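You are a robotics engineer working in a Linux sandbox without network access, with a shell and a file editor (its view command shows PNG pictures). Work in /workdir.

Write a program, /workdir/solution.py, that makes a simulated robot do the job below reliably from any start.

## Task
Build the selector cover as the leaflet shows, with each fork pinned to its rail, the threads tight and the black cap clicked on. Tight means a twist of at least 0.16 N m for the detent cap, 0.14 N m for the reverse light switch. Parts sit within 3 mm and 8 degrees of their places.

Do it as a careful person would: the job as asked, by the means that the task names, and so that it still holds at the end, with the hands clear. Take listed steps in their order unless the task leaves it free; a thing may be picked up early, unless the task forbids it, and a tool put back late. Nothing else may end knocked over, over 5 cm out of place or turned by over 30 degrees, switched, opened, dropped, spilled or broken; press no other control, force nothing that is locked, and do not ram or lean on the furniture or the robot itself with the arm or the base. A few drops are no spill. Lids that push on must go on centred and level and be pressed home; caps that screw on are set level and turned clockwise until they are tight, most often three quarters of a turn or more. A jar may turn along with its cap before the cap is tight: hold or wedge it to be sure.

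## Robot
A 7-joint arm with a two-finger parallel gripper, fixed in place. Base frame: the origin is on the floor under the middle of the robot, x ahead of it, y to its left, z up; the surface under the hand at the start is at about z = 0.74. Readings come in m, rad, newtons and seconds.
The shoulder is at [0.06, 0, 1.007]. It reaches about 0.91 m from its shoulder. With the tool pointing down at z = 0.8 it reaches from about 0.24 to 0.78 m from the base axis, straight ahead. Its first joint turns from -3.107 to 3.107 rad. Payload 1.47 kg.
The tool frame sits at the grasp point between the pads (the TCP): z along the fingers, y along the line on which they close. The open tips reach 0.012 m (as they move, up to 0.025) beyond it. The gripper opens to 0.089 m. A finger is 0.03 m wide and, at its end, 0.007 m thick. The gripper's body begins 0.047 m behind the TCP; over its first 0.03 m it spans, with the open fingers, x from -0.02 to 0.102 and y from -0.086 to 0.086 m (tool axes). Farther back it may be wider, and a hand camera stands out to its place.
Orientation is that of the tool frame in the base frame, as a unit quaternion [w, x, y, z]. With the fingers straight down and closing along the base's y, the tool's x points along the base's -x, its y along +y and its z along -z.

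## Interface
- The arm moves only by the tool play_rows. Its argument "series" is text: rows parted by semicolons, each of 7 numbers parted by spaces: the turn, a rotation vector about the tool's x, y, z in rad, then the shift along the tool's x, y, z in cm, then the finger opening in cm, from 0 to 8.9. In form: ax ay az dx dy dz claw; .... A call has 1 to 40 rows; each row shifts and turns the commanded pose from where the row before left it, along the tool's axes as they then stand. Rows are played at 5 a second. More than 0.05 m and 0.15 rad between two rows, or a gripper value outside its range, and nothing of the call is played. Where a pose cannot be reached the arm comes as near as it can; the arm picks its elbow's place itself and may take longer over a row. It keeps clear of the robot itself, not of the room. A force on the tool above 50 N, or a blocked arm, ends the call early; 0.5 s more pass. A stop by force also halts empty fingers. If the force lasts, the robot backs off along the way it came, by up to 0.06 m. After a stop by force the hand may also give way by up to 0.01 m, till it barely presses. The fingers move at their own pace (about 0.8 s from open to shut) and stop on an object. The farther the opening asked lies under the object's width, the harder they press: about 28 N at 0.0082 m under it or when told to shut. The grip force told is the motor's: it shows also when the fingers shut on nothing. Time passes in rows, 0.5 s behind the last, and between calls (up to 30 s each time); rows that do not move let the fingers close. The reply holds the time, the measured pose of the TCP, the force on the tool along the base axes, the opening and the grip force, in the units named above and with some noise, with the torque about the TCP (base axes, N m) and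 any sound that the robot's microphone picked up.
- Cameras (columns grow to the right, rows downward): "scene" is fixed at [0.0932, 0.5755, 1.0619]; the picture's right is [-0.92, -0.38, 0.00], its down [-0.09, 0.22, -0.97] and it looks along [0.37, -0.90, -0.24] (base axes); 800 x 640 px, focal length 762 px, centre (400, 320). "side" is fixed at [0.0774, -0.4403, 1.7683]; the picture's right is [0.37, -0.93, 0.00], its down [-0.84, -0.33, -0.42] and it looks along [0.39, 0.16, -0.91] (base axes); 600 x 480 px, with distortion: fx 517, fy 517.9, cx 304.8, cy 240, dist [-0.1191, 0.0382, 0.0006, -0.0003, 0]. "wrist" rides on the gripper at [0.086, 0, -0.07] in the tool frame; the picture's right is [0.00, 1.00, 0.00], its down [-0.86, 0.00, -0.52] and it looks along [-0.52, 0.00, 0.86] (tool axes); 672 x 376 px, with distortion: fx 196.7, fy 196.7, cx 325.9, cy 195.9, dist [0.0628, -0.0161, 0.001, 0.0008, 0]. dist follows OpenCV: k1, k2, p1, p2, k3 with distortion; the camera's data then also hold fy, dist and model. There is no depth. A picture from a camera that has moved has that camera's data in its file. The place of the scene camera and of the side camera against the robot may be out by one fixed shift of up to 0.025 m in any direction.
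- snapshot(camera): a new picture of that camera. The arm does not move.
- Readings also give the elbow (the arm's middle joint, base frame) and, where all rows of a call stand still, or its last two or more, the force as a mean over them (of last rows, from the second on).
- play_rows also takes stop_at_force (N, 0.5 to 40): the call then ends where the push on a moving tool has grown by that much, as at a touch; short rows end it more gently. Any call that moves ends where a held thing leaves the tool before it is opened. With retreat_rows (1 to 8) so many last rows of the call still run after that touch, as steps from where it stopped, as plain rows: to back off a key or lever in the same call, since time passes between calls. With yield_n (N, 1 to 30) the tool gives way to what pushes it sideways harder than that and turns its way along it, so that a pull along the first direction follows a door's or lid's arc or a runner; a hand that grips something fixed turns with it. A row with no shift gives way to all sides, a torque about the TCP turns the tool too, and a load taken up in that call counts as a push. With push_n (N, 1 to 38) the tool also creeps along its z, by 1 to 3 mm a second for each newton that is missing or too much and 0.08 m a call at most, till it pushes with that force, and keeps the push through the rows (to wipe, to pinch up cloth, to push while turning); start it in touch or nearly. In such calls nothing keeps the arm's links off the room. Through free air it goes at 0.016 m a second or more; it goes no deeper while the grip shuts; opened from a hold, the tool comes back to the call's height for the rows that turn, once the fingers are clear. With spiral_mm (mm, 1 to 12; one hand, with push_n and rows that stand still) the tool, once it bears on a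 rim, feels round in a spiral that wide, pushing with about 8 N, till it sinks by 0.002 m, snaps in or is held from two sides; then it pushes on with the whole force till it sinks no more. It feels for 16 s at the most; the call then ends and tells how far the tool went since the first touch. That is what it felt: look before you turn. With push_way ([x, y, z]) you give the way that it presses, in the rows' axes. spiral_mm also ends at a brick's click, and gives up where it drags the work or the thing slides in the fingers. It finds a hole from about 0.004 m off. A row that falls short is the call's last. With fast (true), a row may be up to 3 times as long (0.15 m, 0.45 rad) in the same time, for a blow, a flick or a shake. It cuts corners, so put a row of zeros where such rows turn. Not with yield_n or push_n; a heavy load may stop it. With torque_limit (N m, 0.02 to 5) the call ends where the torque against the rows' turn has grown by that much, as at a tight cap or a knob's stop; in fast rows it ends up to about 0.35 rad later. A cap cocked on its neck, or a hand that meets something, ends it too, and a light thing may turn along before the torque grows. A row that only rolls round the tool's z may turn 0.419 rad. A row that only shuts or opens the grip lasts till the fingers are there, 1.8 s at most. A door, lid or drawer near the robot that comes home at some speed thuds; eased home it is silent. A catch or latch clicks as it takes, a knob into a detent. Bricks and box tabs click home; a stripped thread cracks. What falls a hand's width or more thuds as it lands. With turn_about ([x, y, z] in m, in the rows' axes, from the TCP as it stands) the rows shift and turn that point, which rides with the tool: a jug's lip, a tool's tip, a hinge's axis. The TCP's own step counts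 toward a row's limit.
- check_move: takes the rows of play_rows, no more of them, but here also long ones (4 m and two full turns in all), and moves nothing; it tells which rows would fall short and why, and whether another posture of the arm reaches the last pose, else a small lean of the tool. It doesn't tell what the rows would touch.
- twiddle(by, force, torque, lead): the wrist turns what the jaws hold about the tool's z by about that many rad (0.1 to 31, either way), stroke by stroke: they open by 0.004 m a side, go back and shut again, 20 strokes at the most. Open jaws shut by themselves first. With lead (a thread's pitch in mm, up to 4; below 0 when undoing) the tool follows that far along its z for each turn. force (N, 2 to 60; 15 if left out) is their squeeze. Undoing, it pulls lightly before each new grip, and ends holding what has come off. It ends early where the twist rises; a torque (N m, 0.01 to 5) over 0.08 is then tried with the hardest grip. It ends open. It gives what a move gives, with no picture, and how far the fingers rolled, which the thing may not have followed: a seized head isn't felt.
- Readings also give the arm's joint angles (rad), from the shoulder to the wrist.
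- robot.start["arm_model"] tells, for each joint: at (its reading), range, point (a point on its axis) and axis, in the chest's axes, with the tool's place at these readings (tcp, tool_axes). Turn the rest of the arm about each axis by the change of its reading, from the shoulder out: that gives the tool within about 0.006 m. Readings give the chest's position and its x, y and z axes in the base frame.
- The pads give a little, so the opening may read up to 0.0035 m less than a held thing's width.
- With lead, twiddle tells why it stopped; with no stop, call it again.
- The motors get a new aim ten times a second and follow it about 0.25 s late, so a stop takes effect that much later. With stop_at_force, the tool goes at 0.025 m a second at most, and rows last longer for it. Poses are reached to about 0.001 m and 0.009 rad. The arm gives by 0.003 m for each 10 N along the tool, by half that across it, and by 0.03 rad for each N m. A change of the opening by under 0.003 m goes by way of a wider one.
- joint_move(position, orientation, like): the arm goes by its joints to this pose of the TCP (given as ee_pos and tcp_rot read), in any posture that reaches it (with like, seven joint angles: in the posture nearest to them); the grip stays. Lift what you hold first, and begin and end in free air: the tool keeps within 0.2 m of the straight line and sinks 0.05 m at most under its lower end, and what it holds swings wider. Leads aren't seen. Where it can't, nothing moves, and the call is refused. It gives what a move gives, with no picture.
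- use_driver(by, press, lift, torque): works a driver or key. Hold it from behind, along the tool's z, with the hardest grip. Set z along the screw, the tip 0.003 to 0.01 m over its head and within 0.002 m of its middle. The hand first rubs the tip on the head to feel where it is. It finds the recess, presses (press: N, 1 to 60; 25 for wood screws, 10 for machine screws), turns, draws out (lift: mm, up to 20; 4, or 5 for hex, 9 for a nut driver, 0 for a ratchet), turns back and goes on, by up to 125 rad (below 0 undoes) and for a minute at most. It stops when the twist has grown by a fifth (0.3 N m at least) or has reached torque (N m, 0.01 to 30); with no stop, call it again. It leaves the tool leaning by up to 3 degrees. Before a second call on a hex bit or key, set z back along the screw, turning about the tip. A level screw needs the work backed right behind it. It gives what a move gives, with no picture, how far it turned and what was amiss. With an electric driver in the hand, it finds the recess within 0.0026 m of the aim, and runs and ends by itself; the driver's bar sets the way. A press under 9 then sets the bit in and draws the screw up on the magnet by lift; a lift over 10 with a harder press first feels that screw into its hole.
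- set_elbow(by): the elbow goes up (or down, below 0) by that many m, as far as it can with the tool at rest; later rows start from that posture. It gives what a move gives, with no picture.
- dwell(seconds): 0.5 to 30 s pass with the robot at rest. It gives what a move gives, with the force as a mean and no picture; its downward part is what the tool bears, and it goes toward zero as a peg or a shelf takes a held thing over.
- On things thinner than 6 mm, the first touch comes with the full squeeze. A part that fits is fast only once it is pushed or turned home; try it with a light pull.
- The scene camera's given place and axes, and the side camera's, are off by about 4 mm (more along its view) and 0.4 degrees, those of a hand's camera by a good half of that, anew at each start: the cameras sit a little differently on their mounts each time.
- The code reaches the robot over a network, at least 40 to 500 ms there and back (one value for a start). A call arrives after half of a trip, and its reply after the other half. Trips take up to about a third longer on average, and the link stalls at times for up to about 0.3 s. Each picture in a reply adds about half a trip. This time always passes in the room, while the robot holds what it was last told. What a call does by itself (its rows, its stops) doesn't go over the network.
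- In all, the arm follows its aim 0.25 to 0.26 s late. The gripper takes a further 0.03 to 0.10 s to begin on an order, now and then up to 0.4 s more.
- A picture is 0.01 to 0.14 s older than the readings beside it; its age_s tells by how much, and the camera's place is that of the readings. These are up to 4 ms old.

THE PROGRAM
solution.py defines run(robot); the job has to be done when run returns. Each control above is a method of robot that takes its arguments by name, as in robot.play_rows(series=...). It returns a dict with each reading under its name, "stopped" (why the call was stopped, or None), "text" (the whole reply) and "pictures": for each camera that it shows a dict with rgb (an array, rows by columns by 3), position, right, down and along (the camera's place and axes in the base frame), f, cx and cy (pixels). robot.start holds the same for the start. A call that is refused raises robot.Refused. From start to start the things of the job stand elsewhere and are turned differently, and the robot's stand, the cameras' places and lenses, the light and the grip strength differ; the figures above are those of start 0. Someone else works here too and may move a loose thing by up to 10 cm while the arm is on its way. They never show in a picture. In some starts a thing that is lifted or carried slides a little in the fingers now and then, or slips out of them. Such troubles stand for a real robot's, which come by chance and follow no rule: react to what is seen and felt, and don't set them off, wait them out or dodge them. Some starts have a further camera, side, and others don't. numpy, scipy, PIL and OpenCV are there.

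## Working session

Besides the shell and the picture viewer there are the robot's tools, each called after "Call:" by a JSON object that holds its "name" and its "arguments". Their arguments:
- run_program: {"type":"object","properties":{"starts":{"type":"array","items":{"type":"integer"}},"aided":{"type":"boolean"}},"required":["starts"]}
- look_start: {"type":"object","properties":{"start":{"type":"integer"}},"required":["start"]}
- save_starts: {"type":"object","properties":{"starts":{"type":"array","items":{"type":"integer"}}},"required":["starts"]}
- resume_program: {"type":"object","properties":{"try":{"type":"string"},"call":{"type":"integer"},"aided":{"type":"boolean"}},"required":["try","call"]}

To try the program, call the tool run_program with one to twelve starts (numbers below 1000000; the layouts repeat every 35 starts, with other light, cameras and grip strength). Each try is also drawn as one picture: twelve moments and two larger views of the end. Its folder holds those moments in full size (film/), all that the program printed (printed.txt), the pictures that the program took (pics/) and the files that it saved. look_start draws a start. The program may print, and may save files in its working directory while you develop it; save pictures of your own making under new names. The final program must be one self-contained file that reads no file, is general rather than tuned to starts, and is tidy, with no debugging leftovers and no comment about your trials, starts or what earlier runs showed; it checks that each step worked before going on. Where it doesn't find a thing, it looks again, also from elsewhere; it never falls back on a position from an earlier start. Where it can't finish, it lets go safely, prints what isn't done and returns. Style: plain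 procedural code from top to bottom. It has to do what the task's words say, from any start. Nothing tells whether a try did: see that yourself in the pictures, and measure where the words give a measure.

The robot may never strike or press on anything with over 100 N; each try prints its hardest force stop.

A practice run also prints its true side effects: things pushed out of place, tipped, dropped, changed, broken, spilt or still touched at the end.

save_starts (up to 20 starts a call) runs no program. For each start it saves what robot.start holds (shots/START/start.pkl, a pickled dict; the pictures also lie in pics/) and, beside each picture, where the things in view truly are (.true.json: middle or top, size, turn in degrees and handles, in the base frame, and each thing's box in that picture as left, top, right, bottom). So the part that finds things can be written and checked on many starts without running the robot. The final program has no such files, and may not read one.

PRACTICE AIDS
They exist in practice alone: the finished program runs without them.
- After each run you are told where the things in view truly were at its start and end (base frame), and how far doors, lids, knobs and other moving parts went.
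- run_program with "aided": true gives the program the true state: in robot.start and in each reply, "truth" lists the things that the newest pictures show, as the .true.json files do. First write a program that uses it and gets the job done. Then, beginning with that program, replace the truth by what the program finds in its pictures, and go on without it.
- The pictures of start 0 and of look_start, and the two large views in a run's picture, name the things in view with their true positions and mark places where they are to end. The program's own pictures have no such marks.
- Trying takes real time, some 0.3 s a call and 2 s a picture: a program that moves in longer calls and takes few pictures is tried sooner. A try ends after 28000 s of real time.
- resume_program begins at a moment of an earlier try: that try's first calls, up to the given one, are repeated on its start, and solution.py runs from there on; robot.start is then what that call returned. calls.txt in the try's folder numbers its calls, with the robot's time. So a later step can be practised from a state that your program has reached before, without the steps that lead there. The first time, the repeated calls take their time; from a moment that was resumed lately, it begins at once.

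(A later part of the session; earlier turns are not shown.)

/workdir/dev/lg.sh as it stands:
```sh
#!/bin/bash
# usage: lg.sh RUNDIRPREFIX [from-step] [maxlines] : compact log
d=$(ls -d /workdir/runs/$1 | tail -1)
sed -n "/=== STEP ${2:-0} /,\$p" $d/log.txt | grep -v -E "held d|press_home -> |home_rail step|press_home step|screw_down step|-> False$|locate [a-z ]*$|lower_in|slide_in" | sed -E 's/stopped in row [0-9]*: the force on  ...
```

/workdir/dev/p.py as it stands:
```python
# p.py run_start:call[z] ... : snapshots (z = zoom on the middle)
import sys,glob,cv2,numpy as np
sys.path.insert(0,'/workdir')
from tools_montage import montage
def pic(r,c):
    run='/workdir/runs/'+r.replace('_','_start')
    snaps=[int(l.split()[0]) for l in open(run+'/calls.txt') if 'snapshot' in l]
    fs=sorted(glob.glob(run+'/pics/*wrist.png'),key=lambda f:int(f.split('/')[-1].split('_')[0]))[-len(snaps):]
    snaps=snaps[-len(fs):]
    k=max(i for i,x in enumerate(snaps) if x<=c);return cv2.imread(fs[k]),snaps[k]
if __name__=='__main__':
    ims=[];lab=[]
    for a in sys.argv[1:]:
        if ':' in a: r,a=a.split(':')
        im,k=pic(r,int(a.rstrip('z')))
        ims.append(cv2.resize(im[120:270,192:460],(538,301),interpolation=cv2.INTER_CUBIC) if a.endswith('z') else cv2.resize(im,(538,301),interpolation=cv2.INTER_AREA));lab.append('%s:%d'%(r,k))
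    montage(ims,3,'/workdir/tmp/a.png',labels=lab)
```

View /workdir/tmp/a.png

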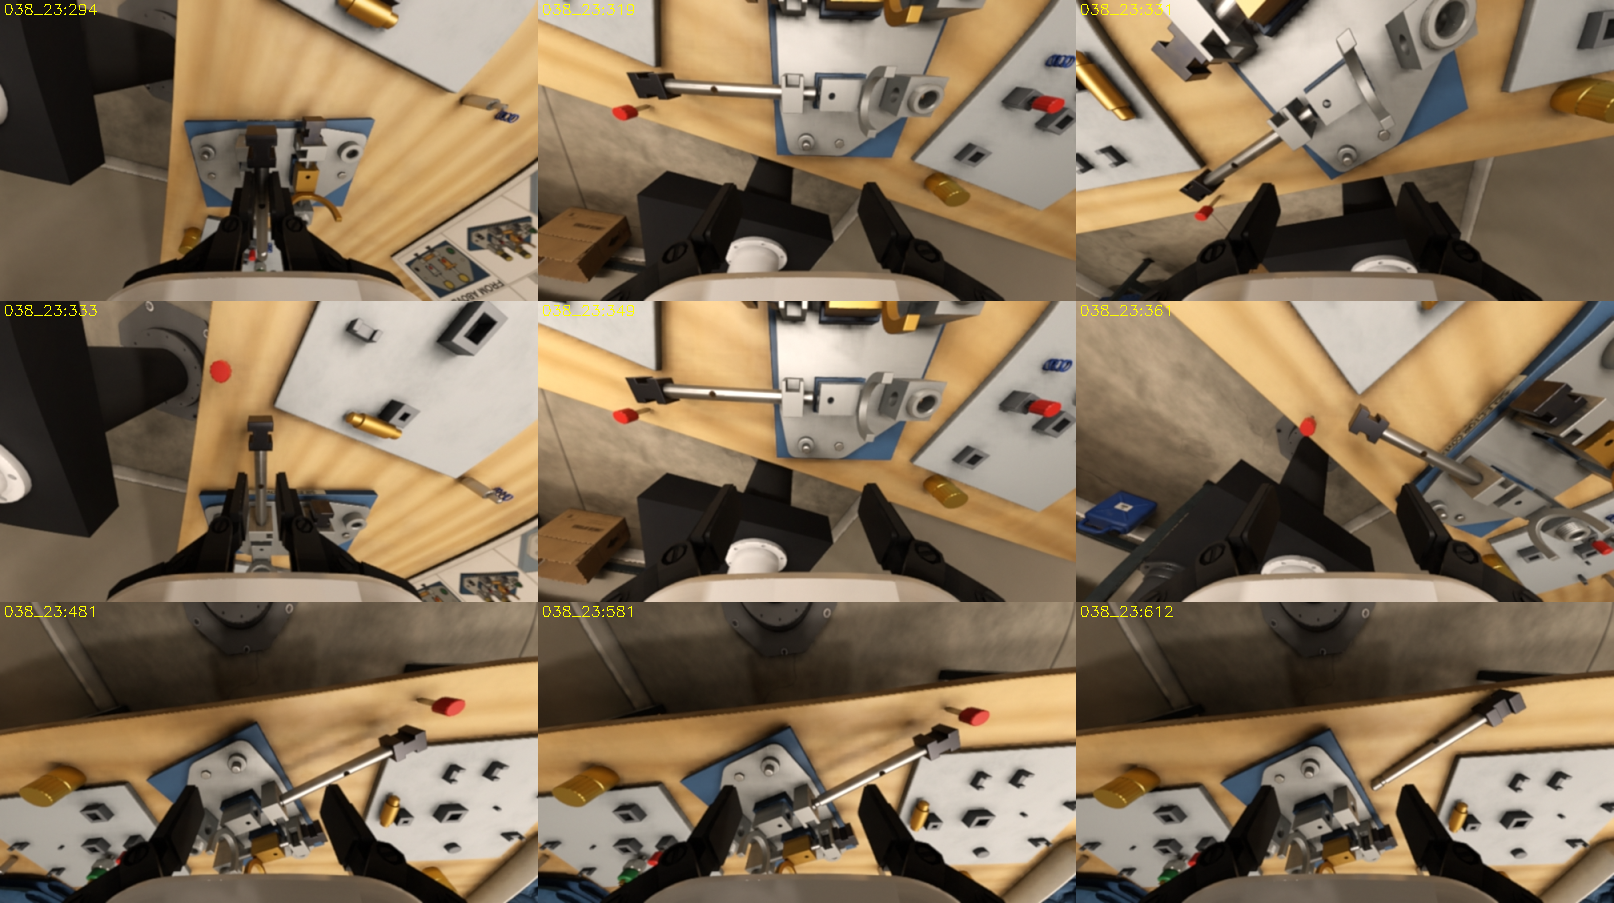

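```bash
cd /workdir && sed -n 283,294p runs/038_start23/calls.txt | cut -c1-200; bash dev/lg.sh 038_start15 2 75;  bash dev/lg.sh 038_start134 2 40; bash dev/lg.sh 038_start13 3 40
```

```text
283 479.0 s play_rows
284 479.1 s snapshot
285 482.1 s play_rows
286 483.0 s play_rows
287 483.9 s play_rows
288 484.8 s play_rows
289 486.3 s play_rows
290 488.0 s play_rows
291 496.6 s play_rows
292 496.8 s snapshot
293 497.8 s play_rows
294 497.9 s snapshot
172 272 45 === STEP 2 rail
172 272 45 clear_corridor [246 466 780.] tilt 0
184 286 46 locate -> <rail [-9 331 758.] tilt 178 m0.68>
184 286 48 next_move -> <plan c0.2 lift 0.0 hold [-23 -0 18.07] r[0.16 0.16 -90 ]>
184 286 48 pick_up
191 299 48 shut_on -> w 11.6 f 22 F [0.5, -1.5, 0.2]
193 300 48 HEARD ['stopped in row 1: the held thing left the tool; the commanded pose is now the measured one']
193 301 48 PRINT rail: the rail slipped out of the fingers
193 301 48 recover
200 310 48 STOP out of reach F [0.4, -0.6, -0.3] left 34.2
203 312 48 REFUSED joint_move it found no way there; nothing moved
210 322 48 STOP out of reach F [-1.4, -0.8, -0.1] left 3.9
211 322 52 clear_corridor [246 466 780.] tilt 0
229 347 53 locate -> <rail [-10 330 758.] tilt 2 m0.69>
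229 347 54 next_move -> <plan c0.2 lift 0.0 hold [-23 -0 18.07] r[127.05 127.05 -0.52]>
229 347 54 pick_up
233 357 54 shut_on -> w 12.1 f 23 F [0.7, -1.0, 1.9]
245 374 55 STOP force F [0.0, -0.4, -1.4] left 82.7
245 374 55 feel -> True tool [-34.8 -166.65 58.8 ] F [0 -0.4 -1.4]
248 378 55 STOP force F [0.3, 0.4, -0.7] left 81.9
248 378 55 feel -> True tool [-34.9 -165.65 59.8 ] F [0.3 0.4 -0.7]
252 392 55 feel -> False tool [-33.44 -82.95 59.2 ] F [-1.1 -0.8 -1.3]
260 402 56 inspect -> [0.26 -44.77 -1.15] r[1.03 0.78 -0.14]
260 402 56 poke <rail [246 421 779.] tilt 1 m0.69> [246.13 396.59 774.4 ] [-0.22 1000 -0 ] 0.0448 7
266 412 56 STOP force F [-0.6, -1.0, 1.0] left 51.9
266 412 56 feel -> True tool [-33.93 -146.56 58.6 ] F [-0.6 -1 1 ]
267 415 56 F [-0.8, -1.3, 0.3]
267 415 56 SPIRAL [-33.73 -140.06 59.8 ] ['the tool went since the first touch: [0.0, 0.0063, 0.0011]'] stopped in row 3: it sank and bears 
268 423 57 F [0.4, 0.0, -0.3]
268 423 57 SPIRAL [-34.02 -101.86 61.4 ] ['the tool went since the first touch: [-0.0005, 0.0381, 0.0024]'] stopped in row 3: it sank and be
270 425 57 poke -> 0.0001
276 432 58 inspect -> [0.03 -0.21 -0.59] r[0.48 -2.29 0.21]
276 432 58 home_rail -> True
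276 432 58 === STEP 3 rail
276 432 58 clear_corridor [314 466 780.] tilt 0
288 447 59 locate -> <rail [636 394 762.] tilt 1 m0.60>
288 447 60 next_move -> <plan c0.9 lift 0.0 hold [-22.39 0 16.91] r[119.11 118.95 15.07]>
288 447 60 pick_up
291 455 60 STOP force F [2.2, -1.2, 0.1] left 1.3
292 456 60 PRINT rail: the fingers did not close on the rail
292 456 60 recover
294 459 60 clear_corridor [314 466 780.] tilt 0
308 476 61 locate -> <rail [636 395 762.] tilt 1 m0.61>
308 476 62 next_move -> <plan c0.9 lift 0.0 hold [22.39 -0 16.91] r[119.42 -119.56 -16.26]>
308 476 62 pick_up
310 486 62 STOP force F [1.3, 0.1, -0.5] left 0.9
311 488 62 PRINT rail: the fingers did not close on the rail
311 488 62 recover
313 490 62 clear_corridor [314 466 780.] tilt 0
331 514 63 locate -> <rail [635 394 763.] tilt 0 m0.62>
331 514 65 next_move -> <plan c3.4 lift 0.0 hold [-18 0 21.57] r[127.2 127.2 -0.17]>
331 514 65 pick_up
333 521 65 STOP force F [0.6, 0.8, -1.2] left 1.0
334 523 65 shut_on -> w 11.2 f 19 F [0.0, 0.7, 3.3]
347 540 65 STOP force F [-0.4, -0.4, -1.7] left 85.7
347 540 65 feel -> True tool [34.03 -172.14 71.7 ] F [-0.4 -0.4 -1.7]
351 556 65 feel -> False tool [34.01 -86.74 71.8 ] F [0.1 0.2 -0.3]
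367 575 72 PRINT rail: the rail is not in line with its seat
367 575 72 recover
369 582 72 clear_corridor [314 466 780.] tilt 0
381 598 76 locate -> <rail [320 337 752.] tilt 90 m0.60>
381 598 77 next_move -> <plan c0.2 lift 0.0 hold [-23 -0 18.07] r[-69.22 -69.22 -69.32]>
381 598 77 pick_up
388 611 77 shut_on -> w 11.7 f 24 F [0.4, 0.1, 0.3]
389 611 77 HEARD ['stopped in row 6: the held thing left the tool; the commanded pose is now the measured one']
389 614 77 PRINT rail: the rail slipped out of the fingers
389 614 77 recover
401 629 83 clear_corridor [314 466 780.] tilt 0
415 649 84 locate -> <rail [313 336 752.] tilt 90 m0.61>
415 649 85 next_move -> <plan c0.2 lift 0.0 hold [-23 0 18.07] r[69.17 69.17 -69.35]>
415 649 85 pick_up
422 662 86 shut_on -> w 11.7 f 20 F [1.3, 0.1, 0.5]
435 689 86 feel -> False tool [33.8 -83.89 58.1 ] F [1.8 -1.8 -2.4]
441 696 87 inspect -> [-0.65 -45.04 -0.98] r[0.77 97.32 0.66]
455 717 89 inspect -> [-1.49 -44.74 -1.01] r[2.29 133.1 0.55]
170 270 45 === STEP 2 rail
170 270 45 clear_corridor [459 328 780.] tilt 0
182 286 47 locate -> <rail [694 -6 763.] tilt 0 m0.58>
182 286 48 next_move -> <plan c0.6 lift 0.0 hold [-23 0 21.57] r[127.1 127.1 -0.4]>
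182 286 48 pick_up
189 299 48 PRINT rail: the fingers did not close on the rail
189 299 48 recover
191 303 48 clear_corridor [459 328 780.] tilt 0
206 323 50 locate -> <rail [76 523 751.] tilt 89 m0.59>
206 323 52 next_move -> <plan c0.1 lift 0.0 hold [-23 0 18.07] r[-70.33 -70.33 -68.6 ]>
206 323 52 pick_up
213 337 52 shut_on -> w 11.5 f 21 F [0.3, 0.5, -0.4]
228 369 52 feel -> False tool [-34.05 -84.25 59.6 ] F [0.04 -1.34 -3.5 ]
234 376 54 inspect -> [0.11 -44.96 -1.13] r[0.86 89.72 0.93]
248 397 56 inspect -> [-0.06 -45.23 -1.07] r[0.84 43.84 0.29]
264 423 57 inspect -> [-1.14 -45.24 -1.23] r[1.19 -0.25 -1.15]
264 423 57 poke <rail [427 295 779.] tilt 1 m0.59> [409.7 277.82 774.25] [690.9 722.95 0 ] 0.0452 7
270 433 57 STOP force F [0.5, -1.2, 0.0] left 51.2
270 433 57 feel -> True tool [-34.89 -146.42 57.6 ] F [1.19 -0.52 -0 ]
271 438 57 F [-0.9, -0.1, -0.1]
271 438 57 SPIRAL [-34.53 -139.99 60 ] ['the tool went since the first touch: [0.0053, 0.0038, 0.0022]'] stopped in row 3: it sank and bears
272 445 57 F [-0.1, -0.7, -0.9]
272 445 57 SPIRAL [-37.48 -101.87 60.3 ] ['the tool went since the first touch: [0.0243, 0.0295, 0.0013]'] stopped in row 3: it sank and bea
274 447 58 poke -> 0.0001
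280 454 59 inspect -> [-0.3 -0.14 0.16] r[0.33 0.77 -0.39]
280 454 59 home_rail -> True
280 454 59 === STEP 3 rail
280 454 59 clear_corridor [509 280 780.] tilt 0
292 471 60 locate -> <rail [695 -7 763.] tilt 0 m0.58>
292 471 62 next_move -> <plan c0.6 lift 0.0 hold [-23 0 21.57] r[127.04 127.04 -0.53]>
292 471 62 pick_up
298 483 62 PRINT rail: the fingers did not close on the rail
298 483 62 recover
300 486 62 clear_corridor [509 280 780.] tilt 0
314 504 63 locate -> <rail [695 -7 763.] tilt 0 m0.64>
314 504 65 next_move -> <plan c1.1 lift 0.0 hold [22.39 -0 16.91] r[119.35 -119.43 -16 ]>
314 504 65 pick_up
318 518 65 STOP force F [-0.9, 0.8, 0.2] left 1.3
319 519 65 PRINT rail: the fingers did not close on the rail
319 519 65 recover
315 518 87 === STEP 3 rail
315 518 87 clear_corridor [551 249 780.] tilt 0
327 532 89 dislodge <plunger [516 229 740.] tilt 0 m0.62>
327 532 93 pick_up
332 548 93 shut_on -> w 12.1 f 24 F [0.1, 0.1, -0.1]
333 550 93 set_down <plan c0.0 lift 0.0 hold [-0 -0 41.07] r[93.13 -154.03 0 ]>
346 567 94 STOP force F [0.5, -0.3, 0.7] left 3.1
346 567 94 feel -> True tool [249.86 -104.17 51 ] F [0.57 0.14 0.7 ]
356 581 94 locate -> <rail [828 -32 750.] tilt 91 m0.58>
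356 581 96 next_move -> <plan c2.0 lift 0.0 hold [-45.23 0 33.53] r[61.04 79.77 -80.38]>
356 581 96 pick_up
362 597 96 shut_on -> w 11.8 f 22 F [0.0, 1.2, 0.5]
375 623 96 feel -> False tool [34.09 -80.49 62.1 ] F [0.07 -0.21 -1.5 ]
381 630 98 inspect -> [-0.07 -71.12 -2.95] r[1.69 89.51 1.96]
395 650 100 inspect -> [0.37 -70.13 -3.32] r[2.19 44.04 1.13]
417 680 107 PRINT rail: the rail is not in line with its seat
417 680 107 recover
419 687 107 clear_corridor [551 249 780.] tilt 0
433 702 109 locate -> <rail [504 197 777.] tilt 3 m0.63>
433 702 113 next_move -> <plan c0.1 lift 0.0 hold [-23 -0 18.07] r[127.06 127.06 -0.47]>
433 702 113 pick_up
440 715 113 shut_on -> w 11.6 f 21 F [0.4, -0.4, -1.0]
441 719 113 feel -> False tool [39.51 -174.7 52.7 ] F [0.21 0.07 0.6 ]
451 742 114 feel -> False tool [33.92 -83.58 58.6 ] F [0.42 -0.42 -2.4 ]
457 748 115 inspect -> [-0.02 -44.29 -0.43] r[0.99 1.48 -0.09]
457 748 115 poke <rail [520 218 780.] tilt 2 m0.63> [502.5 200.28 775.14] [706.2 708.01 0 ] 0.0443 7
463 758 115 STOP force F [0.3, 0.1, 0.0] left 49.9
463 758 115 feel -> True tool [34.11 -145.85 59.2 ] F [0.14 0.28 0 ]
464 776 116 F [0.5, -0.5, -1.1]
464 776 116 SPIRAL [34.73 -101.87 61.6 ] ['the tool went since the first touch: [0.0276, 0.0268, 0.0036]'] stopped in row 3: it sank and bea
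466 777 116 poke -> 0.0001
473 784 117 inspect -> [0.23 -0.06 -0.12] r[-0.13 -1.02 -0.2 ]
473 784 117 home_rail -> True
473 784 117 === STEP 4 pin
481 794 118 locate -> <pin [291 451 756.] tilt 90 m0.68>
481 794 122 next_move -> <plan c10.2 lift 0.0 hold [41.3 -0 20.09] r[-67.49 -70.41 67.49]>
481 794 122 pick_up
488 808 122 shut_on -> w 12.8 f 22 F [-0.3, -0.1, 0.1]
489 810 122 set_down <plan c10.2 lift 0.0 hold [41.3 -0 20.09] r[-67.49 -70.41 67.49]>
499 822 122 STOP force F [0.3, 0.6, -0.6] left 4.6
```

```bash
cd /workdir && cat src/f_arm.py src/g_moving.py; grep -n "def board" -A25 src/c_shapes.py
```

```text
# ---------------------------------------------------------------- the arm

SHOULDER = np.array([0.06, 0, 1.007])
DOWN = np.diag([1.0, -1, -1])
WIDE = 0.089


def tool_of(reply):
    w, x, y, z = reply['tcp_rot']
    return pose(reply['ee_pos'], Rotation.from_quat([x, y, z, w]).as_matrix())


def stance_of(T):
    """A tool pose as the arm sees it: azimuth, radius, height, lean (two numbers) and spin."""
    offset = T[..., :3, 3] - SHOULDER
    azimuth = bearing(offset)
    R = turn(-azimuth[..., None] * Z) @ T[..., :3, :3]
    hinge = np.cross(-Z, R[..., 2])
    lean = unit(hinge) * np.arctan2(np.linalg.norm(hinge, axis=-1), -R[..., 2, 2])[..., None]
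    spin = bearing((turn(-lean) @ R)[..., 0])
    return np.stack([azimuth, np.hypot(offset[..., 0], offset[..., 1]), T[..., 2, 3], lean[..., 0], lean[..., 1], spin], -1)


def pose_at(stance):
    azimuth, radius, height, side, pitch, spin = np.moveaxis(np.asarray(stance, float), -1, 0)[..., None]
    place = SHOULDER * [1, 1, 0] + radius * heading(azimuth[..., 0]) + height * Z
    return pose(place, turn(azimuth * Z) @ turn(side * X + pitch * Y) @ turn(spin * Z) @ DOWN)


def chain(model, joints):
    """Tool poses, joint places and joint axes for rows of joint angles."""
    T = pose(np.tile(SHOULDER * Z, (len(joints), 1)))
    places, axes = [], []
    for angles, at, point, axis in zip(joints.T, model['at'], np.array(model['point']), unit(model['axis'])):
        places.append(T[:, :3, :3] @ point + T[:, :3, 3])
        axes.append(T[:, :3, :3] @ axis)
        R = turn((angles - at)[:, None] * axis)
        T = T @ pose(point - R @ point, R)
    tool = pose(model['tcp'], axes_from(model['tool_axes'][2], np.array(model['tool_axes'][0])))
    return T @ tool, np.stack(places, 1), np.stack(axes, 1)


def postures(model, targets):
    """Elbow-up joint angles for tool poses, the joints' places, and each joint's room to its limits, a straight arm or a flipped wrist."""
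    stance = stance_of(targets)
    joints = np.tile([0, 0.3, 0, 1.7, 0, 1.0, 0], (len(targets), 1))
    joints[:, 0], joints[:, 6] = stance[:, 0], -stance[:, 5]
    for _ in range(14):
        tools, places, axes = chain(model, joints)
        miss = np.hstack([targets[:, :3, 3] - tools[:, :3, 3],
                          0.25 * turn_of(targets[:, :3, :3] @ tools[:, :3, :3].transpose(0, 2, 1))])
        J = np.concatenate([np.cross(axes, tools[:, None, :3, 3] - places), 0.25 * axes], 2)
        step = (J @ np.linalg.solve(J.transpose(0, 2, 1) @ J + 1e-5 * np.eye(6), miss[..., None]))[..., 0]
        joints += step / np.maximum(1, abs(step).max(1, keepdims=True) / 0.25)
    joints[:, 6] = wrap(joints[:, 6])
    low, high = np.array(model['range']).T
    low[3], low[4], high[4] = 0.45, -1.7, 1.7
    room = np.minimum(joints - low, high - joints) - 0.1
    return joints, places, np.where(np.linalg.norm(miss, axis=1, keepdims=True) < 0.001, room, -1)


def unwound(stance, last_joint):
    """The stance with its spin counted the way that the arm's last joint gets there."""
    return stance + np.eye(6)[5] * 2 * np.pi * np.round((-last_joint - stance[5]) / (2 * np.pi))


def spaced(pose_of, step, twist=0.14):
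    """Poses along a path (a function of 0 to 1) that are close enough to be rows."""
    count = 1
    while True:
        poses = [pose_of(f) for f in np.linspace(0, 1, count + 1)]
        excess = (np.array([gap_between(a, b) for a, b in zip(poses, poses[1:])]) / [step, twist]).max()
        if excess <= 1:
            return poses[1:]
        count = max(count + 1, int(count * excess))


def line(A, B, step=0.02):
    swing = turn_of(B[:3, :3] @ A[:3, :3].T)
    return spaced(lambda f: pose(A[:3, 3] + f * (B[:3, 3] - A[:3, 3]), turn(f * swing) @ A[:3, :3]), step)


def rows_of(start, poses, opening):
    steps = [inverse(a) @ b for a, b in zip([start] + poses, poses)]
    return '; '.join(' '.join('%.6f' % v for v in (*turn_of(D[:3, :3]), *D[:3, 3] * 100, opening * 100)) for D in steps)


def note(cell, reply, aim=None):
    """Keeps a reply; without an aim, the tool's measured pose is the one that rows go on from."""
    cell.reply, cell.tool = reply, tool_of(reply)
    cell.aim, cell.in_step = (cell.tool, False) if aim is None else (aim, cell.in_step)
    cell.clicks += any(word in line for line in reply['text'].splitlines() if 'heard' in line for word in ('snap', 'click'))
    if cell.held and 'left the tool' in reply['text']:
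        raise Setback(f'the {cell.held.name} slipped out of the fingers')


def play(cell, poses, **options):
    """Plays tool poses; returns why they were cut short, or None."""
    for first in range(0, len(poses), 40):
        batch = poses[first:first + 40]
        reply = cell.robot.play_rows(series=rows_of(cell.aim, batch, cell.claw), **options)
        stop = reply['stopped'] or ('out of reach' if 'out of reach' in reply['text'] else None)
        note(cell, reply, None if stop or 'push_n' in options or 'yield_n' in options else batch[-1])
        if stop:
            return stop
    return None


def move(cell, poses, **options):
    stop = play(cell, poses, **options)
    if stop:
        raise Setback(f'a move was cut short: {stop}')


def set_claw(cell, opening):
    cell.claw = float(np.clip(opening, 0, WIDE))
    play(cell, [cell.aim] * 2)


def straighten(cell):
    """In free air, after a touch or a drift of the elbow: gives the arm a known aim and, bit by bit, its usual posture."""
    aim, joints = cell.tool, np.array(cell.reply['joint angles'])
    usual = postures(cell.model, aim[None])[0][0]
    usual[6] += 2 * np.pi * round((joints[6] - usual[6]) / (2 * np.pi))
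    drift = abs(usual - joints).max()
    if cell.in_step and drift < 0.35:
        return
    for like in np.linspace(joints, usual, 2 + int(drift / 0.25))[1:]:
        try:
            reply = cell.robot.joint_move(position=aim[:3, 3].tolist(), like=like.tolist(),
                                          orientation=np.roll(Rotation.from_matrix(aim[:3, :3]).as_quat(), 1).tolist())
        except cell.robot.Refused:
            return
        cell.in_step = True
        note(cell, reply, None if reply['stopped'] else aim)
        if reply['stopped']:
            raise Setback(f'a move was cut short: {reply["stopped"]}')


def settle(cell, T):
    """Takes up what is left between the tool and a pose that it was sent to."""
    for _ in range(3):
        miss, swing = T[:3, 3] - cell.tool[:3, 3], turn_of(T[:3, :3] @ cell.tool[:3, :3].T)
        if np.linalg.norm(miss * [1, 1, 0.5]) < 0.0005 and np.linalg.norm(swing) < 0.3 * DEG:
            return
        move(cell, line(cell.aim, nudged(cell.aim, 0.8 * np.concatenate([miss, swing]), cell.aim[:3, 3])))


# ---------------------------------------------------------------- moving clear of things

@cache
def hand_points(opening_mm):
    """Points over the fingers, over their links, and over the body with the camera."""
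    pieces = hand_pieces(opening_mm * MM)
    shapes = shape_of(pieces[:4], 3.5), shape_of(pieces[4:6], 6), shape_of(pieces[6:], 9)
    return [np.vstack([shape.corners, shape.edges[:, 0], shape.skin[:, 0]]) for shape in shapes]


def chart_of(cell, parts, gripped=()):
    """Height maps of the fixtures and the parts, widened by 1, 3 and 8 mm; `bare` leaves out the gripped ones."""
    bare = widened(np.maximum(cell.clutter, heights_of(cell.boards + cell.large + parts)), 1)
    fine = np.maximum(bare, widened(heights_of(gripped), 1)) if gripped else bare
    near = widened(fine, 2)
    return Record(bare=bare, fine=fine, near=near, wide=widened(widened(near, 2), 3))


def rise(heights, poses, points):
    """How far each pose has to rise for points that ride on it to clear a height map."""
    needs = np.zeros(len(poses))
    for first in range(0, len(poses), 200):
        chunk = np.float32(poses[first:first + 200])
        places = np.float32(points) @ chunk[:, :3, :3].transpose(0, 2, 1) + chunk[:, None, :3, 3]
        needs[first:first + 200] = (height_at(heights, places) - places[..., 2]).max(1)
    return needs


def arm_room(cell, chart, poses, joints=7):
    """The room that each pose leaves to the limits of the first joints; -1 where the arm cannot take it or would hit something."""
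    _, places, room = postures(cell.model, poses)
    ends = places[:, 3], places[:, 5], places[:, 6], poses[:, :3, 3] - 0.12 * poses[:, :3, 2]
    middles = np.concatenate([np.linspace(a, b, count, axis=1) for a, b, count in zip(ends, ends[1:], (12, 5, 3))], 1)
    around = np.vstack([0.055 * heading(np.arange(8) * np.pi / 4) - 0.025 * Z, -0.055 * Z])
    points = middles[:, :, None] + around
    return np.where((points[..., 2] > height_at(chart.wide, points)).all((1, 2)), room[:, :joints].min(1), -1)


def headroom(cell, chart, poses):
    """How far each pose has to rise for the hand and its load to travel, also over parts that are not known."""
    if not hasattr(chart, 'travel'):
        chart.travel = np.maximum(cv2.dilate(chart.wide, np.ones((13, 13))) + 10, 60)
    openings = {round(cell.reply['grip_width'] / MM), round(cell.claw / MM)}
    points = [group[::3] for opening in openings for group in hand_points(opening)]
    if cell.held:
        points.append(apply(cell.held.in_hand, cell.held.shape.edges[::5, 0]))
    return rise(chart.travel, poses, np.vstack(points))


def aloft(cell, chart, T):
    return shifted(T, max(0, headroom(cell, chart, T[None])[0]) * Z)


def route(cell, chart, goal):
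    """Poses from the aim to a goal: in toward the robot if need be, around it and out again, each leg as low as is clear."""
    start = unwound(stance_of(aloft(cell, chart, cell.aim)), cell.reply['joint angles'][6])
    end = unwound(stance_of(goal), postures(cell.model, goal[None])[0][0, 6])
    ways = []
    for radius in (None, 0.68, 0.6, 0.48, 0.36):
        stops = np.array([start, end] if radius is None else [start, start, end, end])
        stops[1:-1, 1] = np.minimum(stops[1:-1, 1], radius or 0)
        legs = [np.linspace(a, b, 2 + int(np.max(abs(b - a) * [32, 50, 50, 8, 8, 6]))) for a, b in zip(stops, stops[1:])]
        for leg in legs:
            leg[:, 2] += max(0, headroom(cell, chart, pose_at(leg)).max() - 0.002)
        room = arm_room(cell, chart, pose_at(np.vstack(legs)), 6)
        if room[np.argmax(room > -0.08):].min() > -0.08:
            corners = np.vstack([leg[[0, -1]] for leg in legs])
            lift = corners[:, 2].max() - stops[:, 2].max()
            ways.append((3 * lift + abs(np.diff(stops[:, 1])).sum(), corners))
            if lift < 0.04:
                break
    if not ways:
        raise Setback('there is no clear way for the arm')
    corners = min(ways, key=lambda way: way[0])[1]
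    legs = [spaced(lambda f: pose_at(a + f * (b - a)), 0.045) for a, b in zip(corners, corners[1:]) if abs(b - a).max() > 1e-4]
    return line(cell.aim, pose_at(corners[0]), 0.03) + sum(legs, []) + line(pose_at(corners[-1]), goal, 0.03)


def travel(cell, chart, T):
    """Takes the tool to a pose, or as low over it as it can travel."""
    cell.target = T
    if not cell.in_step:
        move(cell, line(cell.aim, aloft(cell, chart, cell.aim), 0.02))
    straighten(cell)
    move(cell, route(cell, chart, aloft(cell, chart, T)))
93:def board_pieces(s):
94-    """A parts board with its holders; `s` is 1 for the left board and -1 for the right one."""
95-    pieces = [block((0, 0), (119.5, 114.2), (0, 10)), rod(8.8, (10, 17.3), 'grey', (-20 * s, 70)),
96-              rod(2.3, (10, 16), 'grey', (-35 * s, -15)),
97-              *socket((25 * s, -15), 11.3, 6.5, 22), *socket((85 * s, -15), 7.9, 2.9, 26),
98-              *cradle((-90 * s, 45), X, 18), *cradle((-90 * s, -30), X, 18)]
99-    if s > 0:
100-        return pieces + cradle((9, -80), Y, 21) + cradle((51, -80), Y, 21)
101-    return pieces + socket((-70, -80), 11.3, 6.5, 21)
102-
103-
104-def leaflet_pieces():
105-    """Origin under the middle of the card's lower edge; it leans back toward +y."""
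106-    steps = np.linspace((0, 4), (147, 264), 23)
107-    card = [solid([(x, y + t, z) for x in (-210, 210) for y, z in ends for t in (0, 2)], 'grey') for ends in zip(steps, steps[1:])]
108-    return card + [box((-209, 209), (2, 162), (0, 3), 'grey')]
109-
110-
111-def all_shapes():
112-    shapes = {name: shape_of(pieces, 1.5) for name, pieces in round_pieces().items()}
113-    shapes.update({'big fork': shape_of(fork_pieces(28, 'gold')), 'small fork': shape_of(fork_pieces(22, 'grey')),
114-                   'rail': shape_of(rail_pieces()), 'cover': shape_of(cover_pieces(), 3),
115-                   'left board': shape_of(board_pieces(1), 4), 'right board': shape_of(board_pieces(-1), 4),
116-                   'leaflet': shape_of(leaflet_pieces(), 8)})
117-    return shapes
```

```bash
cd /workdir && grep -E "held d" runs/038_start15/log.txt | sed -n 1,8p; python dev/p.py 038_134:186z 038_134:295z 038_134:317z 038_15:290z 038_15:309z 038_15:332z 038_15:339z 038_15:341z 038_23:284z; grep -n "def cradle" -A8 src/c_shapes.py src/b_solids.py; grep -n "def rail_pieces" -A12 src/c_shapes.py; grep -n "def hand_pieces" -B12 -A22 src/c_shapes.py src/b_solids.py
```

```text
122 202 43   held d [-0.   0.1  0.1] sw -0.0 ev 198 alt -0 (2.5,) TRUE [ 0.8 -0.2 -0.2] tilt 0 vs 0
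154 248 45   held d [0.1 0.  0.1] sw -0.0 ev 147 alt -2 (2.5,) TRUE [ 0.  -0.   0.7] tilt 0 vs 0
238 363 55   held d [-0.5 -0.1  0.5] sw 0.1 ev 62 alt +33 (1, -7) TRUE [0.4 0.6 0.8] tilt 1 vs 1
342 532 65   held d [0.3 0.1 6.4] sw 1.7 ev 81 alt +73 (8,) TRUE [-0.   0.1 -6.9] tilt 1 vs 2
427 667 86   held d [-0.2 -0.  -0. ] sw -0.6 ev 96 alt +12 (8,) TRUE [-0.4 -0.2 -1.2] tilt 90 vs 90
499 807 95   held d [0.2 0.  0.2] sw -0.1 ev 5 alt +16 (1, -15) TRUE [-0.9 -0.4 -0.1] tilt 0 vs 0
533 859 98   held d [-0.2  0.  -0.1] sw 0.0 ev 4 alt +16 (1, -15) TRUE [-0.   0.1  0. ] tilt 0 vs 0
563 904 101   held d [-0.3  0.  -0.1] sw 0.3 ev 39 alt -35 (1, 7) TRUE [ 1.3 -0.4  0.2] tilt 0 vs 90
src/c_shapes.py:89:def cradle(middle, way, top):
src/c_shapes.py-90-    return [block(middle + s * 8.2 * way[:2], 2.7 - 0.7 * way[:2], (10, top)) for s in (-1, 1)]
src/c_shapes.py-91-
src/c_shapes.py-92-
src/c_shapes.py-93-def board_pieces(s):
src/c_shapes.py-94-    """A parts board with its holders; `s` is 1 for the left board and -1 for the right one."""
src/c_shapes.py-95-    pieces = [block((0, 0), (119.5, 114.2), (0, 10)), rod(8.8, (10, 17.3), 'grey', (-20 * s, 70)),
src/c_shapes.py-96-              rod(2.3, (10, 16), 'grey', (-35 * s, -15)),
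src/c_shapes.py-97-              *socket((25 * s, -15), 11.3, 6.5, 22), *socket((85 * s, -15), 7.9, 2.9, 26),
57:def rail_pieces():
58-    """Origin on the axis where the head ends; the shaft runs along +y, the pin hole along z."""
59-    return [rod(6, (0, 108.5), 'steel', along=1), rod(5, (108.5, 115.5), 'steel', along=1),
60-            lathe([(6, 115.5), (6, 127), (3.2, 130)], 'steel', along=1), bore(2.5, (-5.7, 5.7), (0, 41)),
61-            box((-9.8, 9.8), (-7.8, 0), (-8.7, 8.7), 'black'), box((-6, 6), (-17, -7.8), (-8.7, 8.7), 'black'),
62-            box((-9.8, 9.8), (-24.8, -17), (-8.7, 8.7), 'black')]
63-
64-
65-def round_pieces():
66-    """The turned parts by name; each stands on its origin, with its axis along z."""
67-    return {
68-        'pin': [lathe([(0.8, 0), (2.3, 4.4), (2.3, 23.5)], 'steel'), rod(6.3, (23.5, 35), 'red')],
69-        'plunger': [lathe([(1.1, 0), (5.9, 4.9), (5.9, 28)], 'steel'), rod(2.9, (28, 38), 'steel')],
src/c_shapes.py-1-
src/c_shapes.py-2-
src/c_shapes.py-3-# ---------------------------------------------------------------- the hand
src/c_shapes.py-4-
src/c_shapes.py-5-def tip_reach(opening):
src/c_shapes.py-6-    """How far the finger tips stand out beyond the TCP."""
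src/c_shapes.py-7-    return (np.sqrt(55 ** 2 - (opening / MM / 2 - 8.9) ** 2) - 29.85) * MM
src/c_shapes.py-8-
src/c_shapes.py-9-
src/c_shapes.py:10:def hand_pieces(opening):
src/c_shapes.py-11-    """The pads and ribs of the fingers, their links, the gripper's body and the camera."""
src/c_shapes.py-12-    inner, tip = opening / MM / 2, tip_reach(opening) / MM
src/c_shapes.py-13-    pad = [(x, y, z) for x, z in ((-12, 0), (12, 0), (-15, -3), (15, -3), (-15, -45), (15, -45)) for y in (0, 7)]
src/c_shapes.py-14-    rib = [(x, y, z) for x in (-9, 9) for y in (0, 13) for z in (-10, -45)]
src/c_shapes.py-15-    link = [(x, y, z) for x in (-16, 16) for y, z in ((0, -42), (16, -40), (36, -60), (36, -72), (0, -72))]
src/c_shapes.py-16-    fingers = [solid((np.array(part) + [0, inner, tip]) * [1, side, 1], 'hand') for part in (pad, rib, link) for side in (-1, 1)]
src/c_shapes.py-17-    body = [(x * side, y, z) for x, z in ((27, -47), (40, -77), (40, -160)) for side in (-1, 1) for y in (-55, 55)]
src/c_shapes.py-18-    return fingers + [solid(body, 'hand'), box((68, 102), (-22, 22), (-95, -52), 'hand')]
src/c_shapes.py-19-
src/c_shapes.py-20-
src/c_shapes.py-21-# ---------------------------------------------------------------- the parts
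src/c_shapes.py-22-
src/c_shapes.py-23-def cover_pieces():
src/c_shapes.py-24-    """Origin under the middle of the base; the rails run along y and go in from -y."""
src/c_shapes.py-25-    half = [(52, -67.7), (103.8, -58.7), (109.7, -51.5), (109.7, 6), (106, 14), (55.8, 67.8)]
src/c_shapes.py-26-    pieces = [box((-115, 115), (-75, 75), (0, 11.3), 'blue'),
src/c_shapes.py-27-              prism([(s * x, y) for x, y in half for s in (-1, 1)], 11.3, 18.3, 'grey'),
src/c_shapes.py-28-              rod(12.7, (18.3, 29.8), 'grey', (-90, -38)), bore(7.3, (17, 29.8), (-90, -38)),
src/c_shapes.py-29-              rod(10, (18.3, 25.7), 'grey', (90, -38)), rod(4.7, (25.7, 35), 'grey', (90, -38))]
src/c_shapes.py-30-    for s in (-1, 1):
src/c_shapes.py-31-        x = 34 * s
src/c_shapes.py-32-        pieces += [box((x - 15.3, x + 15.3), (-33.3, 11.3), (18.3, 27.3), 'blue'),
```

View /workdir/tmp/a.png

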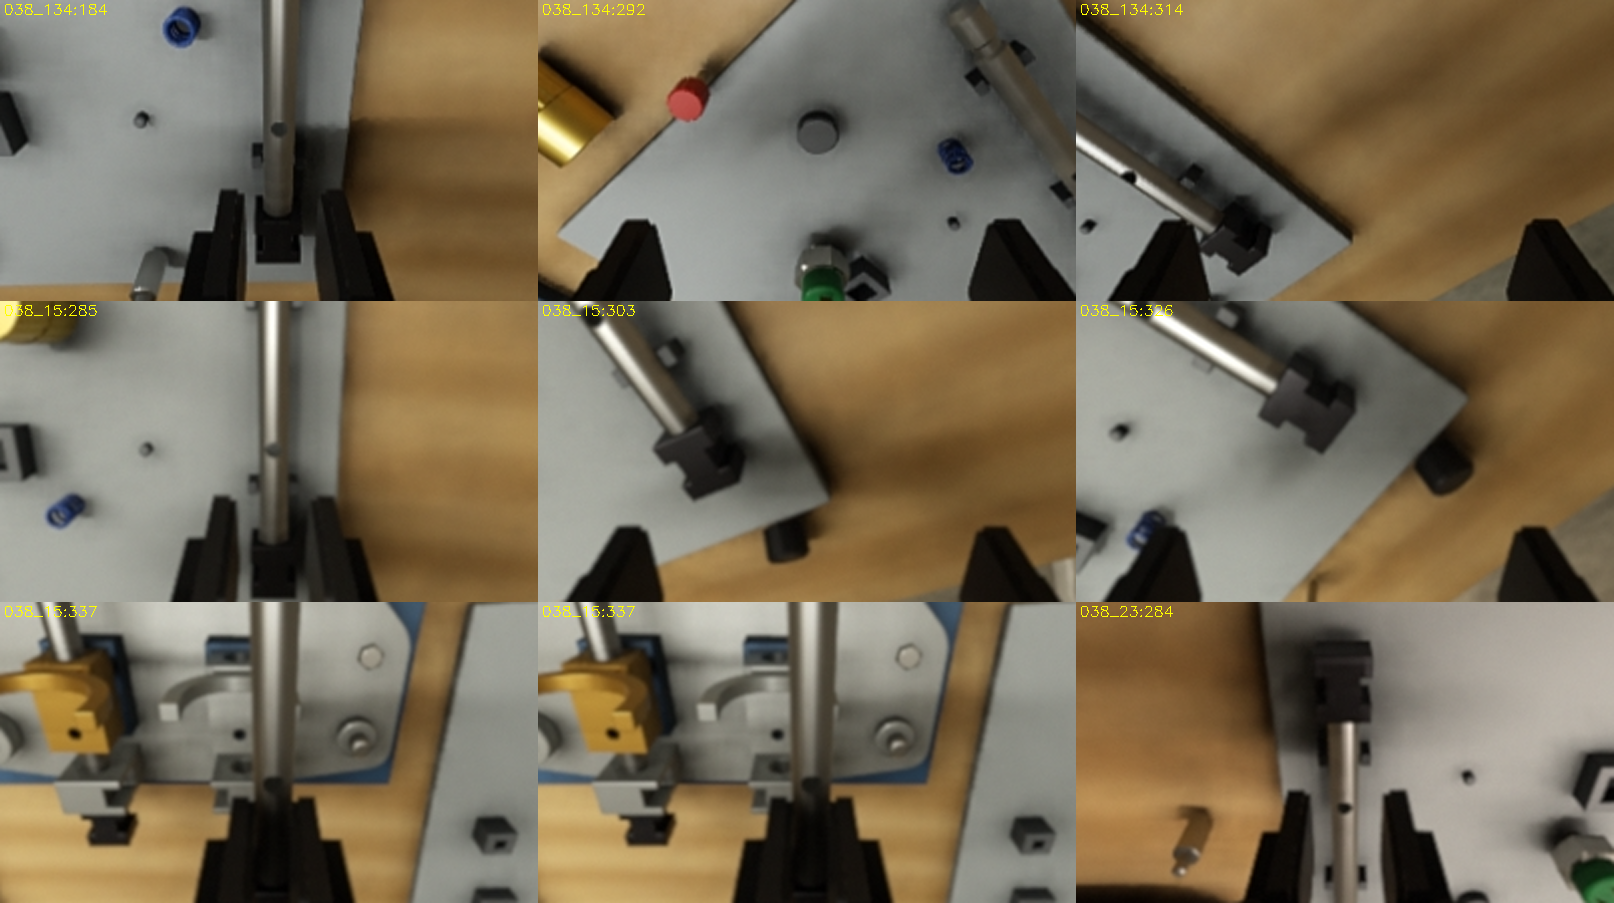

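```bash
cd /workdir && cat dev/env3.py; sed -n 1,60p dev/env.py; cat src/d_fitting.py
```

```text
exec(open('/workdir/dev/env2.py').read())
import gzip
GR={}
def undump(name,shapes=SHAPES):
    class Un(pickle.Unpickler):
        def persistent_load(s,n): return shapes[n]
    return Un(gzip.open(name)).load()
def rdir(r): return '/workdir/runs/'+r.replace('_','_start')
def state(r,k,grips=False):
    D=undump(rdir(r)+f'/state{k}.gz');cell=Record(**dict(dict(shunned=[],upset=False,clarity=1.0),**D['cell']));cell.shapes=SHAPES;cell.places=np.float64(D['places'])
    if grips:
        if not GR: GR.update({name: [grip_of(SHAPES[name], *grip) for grip in GRIPS[name.split()[-1]]] for name in COUNTS})
        cell.grips=GR
    return cell
def run_views(r,lo,hi,mount=np.eye(4)):
    run=rdir(r);L=pickle.load(open(run+'/looks.pkl','rb'))
    snaps=[int(l.split()[0]) for l in open(run+'/calls.txt') if 'snapshot' in l]
    fs=sorted(glob.glob(run+'/pics/*wrist.png'),key=lambda f:int(f.split('/')[-1].split('_')[0]))[-len(snaps):]
    V=[]
    for c,f,(p,w,t) in zip(snaps,fs,L):
        if lo<=c<=hi:
            p=dict(p);p['rgb']=cv2.imread(f)[:,:,::-1];v=view_of(p,w,mount);v.call=c;V.append(v)
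    return V
import sys,glob,json,pickle,time,os
sys.path.insert(0,'/workdir');sys.path.insert(0,'/workdir/dev')
for _f in sorted(glob.glob('/workdir/src/*.py')): exec(compile(open(_f).read(),_f,'exec'))
np.set_printoptions(precision=4,suppress=True,linewidth=200)
from tools_montage import montage
from tools_truth import truth
import cam as _cam
def pkview(path,opening=0.0887):
    r=pickle.load(open(path,'rb')); return view_of(list(r['pictures'].values())[0],opening)
def fview(path,opening=0.0887): return view_of(_cam.load(path),opening)
def survey(s):
    d=pickle.load(open(f'/workdir/runs/008_start{s}/survey.pkl','rb'))
    fs=sorted(glob.glob(f'/workdir/runs/008_start{s}/pics/*wrist.png'))[1:]
    out=[]
    for f,(tag,p,_,_,claw) in zip(fs,d['views']):
        p=dict(p);p['rgb']=cv2.imread(f)[:,:,::-1];v=view_of(p,0.0887);v.tag=tag;out.append(v)
    return out
def overlay(cell,view,things,scale=3,pad=15,others=(),box_=None,col=(0,0,255),draw=True):
    px=np.vstack([pixels_of(cell,view,apply(t.pose,t.shape.corners)) for t in things])
    h,w=view.rgb.shape[:2]
    x0,y0=np.clip(px.min(0)-pad,0,[w-2,h-2]).astype(int);x1,y1=np.clip(px.max(0)+pad,[x0+2,y0+2],[w,h]).astype(int)
    if box_: x0,y0,x1,y1=box_
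    im=cv2.resize(np.ascontiguousarray(view.rgb[y0:y1,x0:x1,::-1]),None,fx=scale,fy=scale,interpolation=cv2.INTER_CUBIC)
    for t in things if draw else []:
        idx=seen_edges(cell,view,t,[o for o in list(things)+list(others) if o is not t])
        if not len(idx): continue
        p=pixels_of(cell,view,apply(t.pose,t.shape.edges[idx,0]))
        for u in ((p-[x0,y0]+0.5)*scale-0.5).round().astype(int):
            if 0<=u[0]<im.shape[1] and 0<=u[1]<im.shape[0]: im[u[1]:u[1]+1+(scale>3),u[0]:u[0]+1+(scale>3)]=col
    return im
def flat(x,y,yaw,z=0.74): return pose([x,y,z],turn(yaw*Z))
def mounts(): return pickle.load(open('/workdir/tmp/mounts.pkl','rb'))


# ---------------------------------------------------------------- fitting shapes to pictures

CAMERA = pose([0.0856, 0, -0.0704], axes_from([-0.5171, 0, 0.8559], Y))


def view_of(picture, opening, mount=np.eye(4)):
    """A hand camera picture with its lens, its stated pose and the pixels that the hand leaves free."""
    right, along = np.array(picture['right']), np.array(picture['along'])
    view = Record(rgb=np.ascontiguousarray(picture['rgb']), dist=picture.get('dist', np.zeros(5)),
                  stated=pose(picture['position'], axes_from(along, right)), opening=opening,
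                  focal=np.array([picture['f'], picture.get('fy', picture['f'])]),
                  centre=np.array([picture['cx'], picture['cy']]))
    view.tool = view.stated @ inverse(CAMERA)
    view.free = np.ones(view.rgb.shape[:2], np.uint8)
    for piece in hand_pieces(opening)[:-1]:
        draw(view, view.free, apply(inverse(CAMERA @ mount), piece.corners), 0)
    return view


def draw(view, canvas, corners, value):
    """Fills the outline of a convex piece whose corners are given in the camera's frame."""
    if len(corners) < 20:
        corners = np.linspace(corners[:, None], corners[None], 9).reshape(-1, 3)
    ahead = corners[corners[:, 2] > 0.015]
    if len(ahead):
        cv2.fillConvexPoly(canvas, cv2.convexHull(project(view, ahead).round().astype(np.int32)), value)


def project(view, points):
    """Pixels of points that are given in the camera's frame."""
    k1, k2, p1, p2 = view.dist[:4]
    depth = np.maximum(points[..., 2], 0.005)
    x, y = points[..., 0] / depth, points[..., 1] / depth
    r2 = np.minimum(x * x + y * y, 4.0)
    gain = 1 + r2 * (k1 + k2 * r2) + 2 * (p1 * y + p2 * x) * (r2 < 4)
    return np.stack([x * gain + p2 * r2, y * gain + p1 * r2], -1) * view.focal + view.centre


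def eye_of(cell, view):
    return view.stated @ cell.mount


def pixels_of(cell, view, points):
    return project(view, apply(inverse(eye_of(cell, view)), points))


def sample(image, pixels, smooth=True):
    """Values of an image at any array of pixels; zero outside of it."""
    flat = np.float32(pixels).reshape(-1, 2)
    grid = np.resize(flat, (len(flat) // 512 + 1, 512, 2))
    values = cv2.remap(image, grid, None, cv2.INTER_LINEAR if smooth else cv2.INTER_NEAREST)
    return values.reshape((-1,) + image.shape[2:])[:len(flat)].reshape(pixels.shape[:-1] + image.shape[2:])


def in_sight(cell, view, points, things):
    """Which points are in the picture, with neither the hand nor one of the things in front."""
    clear = sample(view.free, pixels_of(cell, view, points), False) > 0
    eye = eye_of(cell, view)[:3, 3]
    ways, lengths = unit(points - eye), np.linalg.norm(points - eye, axis=1)
    for thing in things:
        offset = middle_of(thing) - eye
        along = np.minimum(ways @ offset, lengths)
        near = clear & (offset @ offset - 2 * along * (ways @ offset) + along ** 2 < thing.shape.radius ** 2)
        if near.any():
            back = inverse(thing.pose)
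            clear[near] = ~hidden_by(thing.shape, apply(back, points[near]), apply(back, eye))
    return clear


def facing_edges(shape, eye):
    """Edge samples that are turned toward an eye given in the shape's frame."""
    front = np.einsum('ik,ijk->ij', eye - shape.edges[:, 0], shape.edges[:, 2:]) > 0
    return np.flatnonzero(np.where(shape.smooth, front[:, 0] != front[:, 1], front.any(1)))


def seen_edges(cell, view, thing, others):
    index = facing_edges(thing.shape, apply(inverse(thing.pose), eye_of(cell, view)[:3, 3]))
    return index[in_sight(cell, view, apply(thing.pose, thing.shape.edges[index, 0]), [thing, *others])]


def match_edges(cell, view, thing, index, reach):
    """Searches across each edge sample for the nearest step in colour, up to `reach` pixels."""
    eye = eye_of(cell, view)
    points = apply(thing.pose, thing.shape.edges[index, 0])
    stretch = thing.shape.edges[index, 1] @ thing.pose[:3, :3].T
    across = unit(np.cross(points - eye[:3, 3], stretch))
    here, aside, ahead = pixels_of(cell, view, np.stack([points, points + across * 1e-4, points + stretch]))
    normal = unit((ahead - here)[:, ::-1] * [1, -1])
    scale = np.sum((aside - here) * normal, 1) / 1e-4
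    steps = np.arange(-reach - 1, reach + 1.1, 0.5)
    line = here[:, None] + steps[:, None] * normal[:, None]
    beside = 0.7 * unit(ahead - here)[:, None]
    colours = sum(np.float32(sample(view.rgb, line + k * beside)) for k in (-1, 0, 1)) / 3
    slope = np.linalg.norm(colours[:, 2:] - colours[:, :-2], axis=2) / np.sqrt(colours[:, 1:-1].mean(2) + 20)
    before, peak, after = slope[:, :-2], slope[:, 1:-1], slope[:, 2:]
    merit = ((peak >= before) & (peak > after)) * np.sqrt(peak) * np.exp(-(steps[2:-2] / reach) ** 2)
    best = (np.arange(len(index)), merit.argmax(1))
    fine = 0.25 * (after[best] - before[best]) / np.maximum(2 * peak[best] - before[best] - after[best], 1e-6)
    strength = np.where(merit[best] > 0, peak[best] ** 2 / (peak[best] ** 2 + 1), 0)
    return Record(points=points, across=across * scale[:, None], eye=eye, strength=strength,
                  off=steps[2:-2][best[1]] + np.clip(fine, -0.25, 0.25),
                  length=np.minimum(np.linalg.norm(ahead - here, axis=1), 3))


def nudged(T, step, about):
    return shifted(turned(T, step[3:], about), step[:3])


def fit(cell, views, thing, play, others=(), reaches=(5, 3, 2, 1.5), mount_play=None):
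    """Moves a thing until its edges lie on those in the views; returns the share that does, as a sharp camera would show it.

    `play` is the 6 x 6 covariance of its pose (shift, then turn about its middle, in base axes).
    With `mount_play` the camera's seat on the hand is corrected along with it.
    """
    size = 6 if mount_play is None else 12
    prior = np.zeros((size, size))
    prior[:6, :6] = np.linalg.inv(play)
    if mount_play is not None:
        prior[6:, 6:] = np.linalg.inv(mount_play)
    moved, support = np.zeros(size), 0.0
    for stage, reach in enumerate(reaches):
        if stage % 2 == 0:
            seen = [(view, seen_edges(cell, view, thing, others)) for view in views]
        found = [match_edges(cell, view, thing, index, reach) for view, index in seen if len(index)]
        if not found:
            return 0.0
        middle = apply(thing.pose, thing.shape.middle)
        J = np.vstack([np.hstack([m.across, np.cross(m.points - middle, m.across), -m.across @ m.eye[:3, :3],
                                  np.cross(m.across, m.points - m.eye[:3, 3]) @ m.eye[:3, :3]])[:, :size] for m in found])
        off, strength, length = (np.concatenate([getattr(m, k) for m in found]) for k in ('off', 'strength', 'length'))
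        step = np.zeros(size)
        for width in np.array([0.7, 0.45, 0.3, 0.3]) * reach:
            weight = 0.2 * strength * length / (1 + ((off - J @ step) / width) ** 2) ** 2
            information = prior + J.T @ (J * weight[:, None])
            step = np.linalg.solve(information, J.T @ (weight * off) - prior @ moved)
        moved += step
        thing.pose = nudged(thing.pose, step[:6], middle)
        if mount_play is not None:
            cell.mount = cell.mount @ pose(step[6:9], turn(step[9:]))
        support = np.sum(length * strength * np.exp(-(off - J @ step) ** 2)) / length.sum() / cell.clarity
        thing.doubt, thing.outline = np.linalg.inv(information)[:6, :6], length.sum()
    return support


def spread(shift, tilt=0.0, yaw=None, lift=None):
    """Covariance of a pose from its likely errors in millimetres and degrees."""
    errors = [shift * MM, shift * MM, (shift if lift is None else lift) * MM,
              tilt * DEG, tilt * DEG, (tilt if yaw is None else yaw) * DEG]
    return np.diag(np.square(errors) + 1e-12)
```

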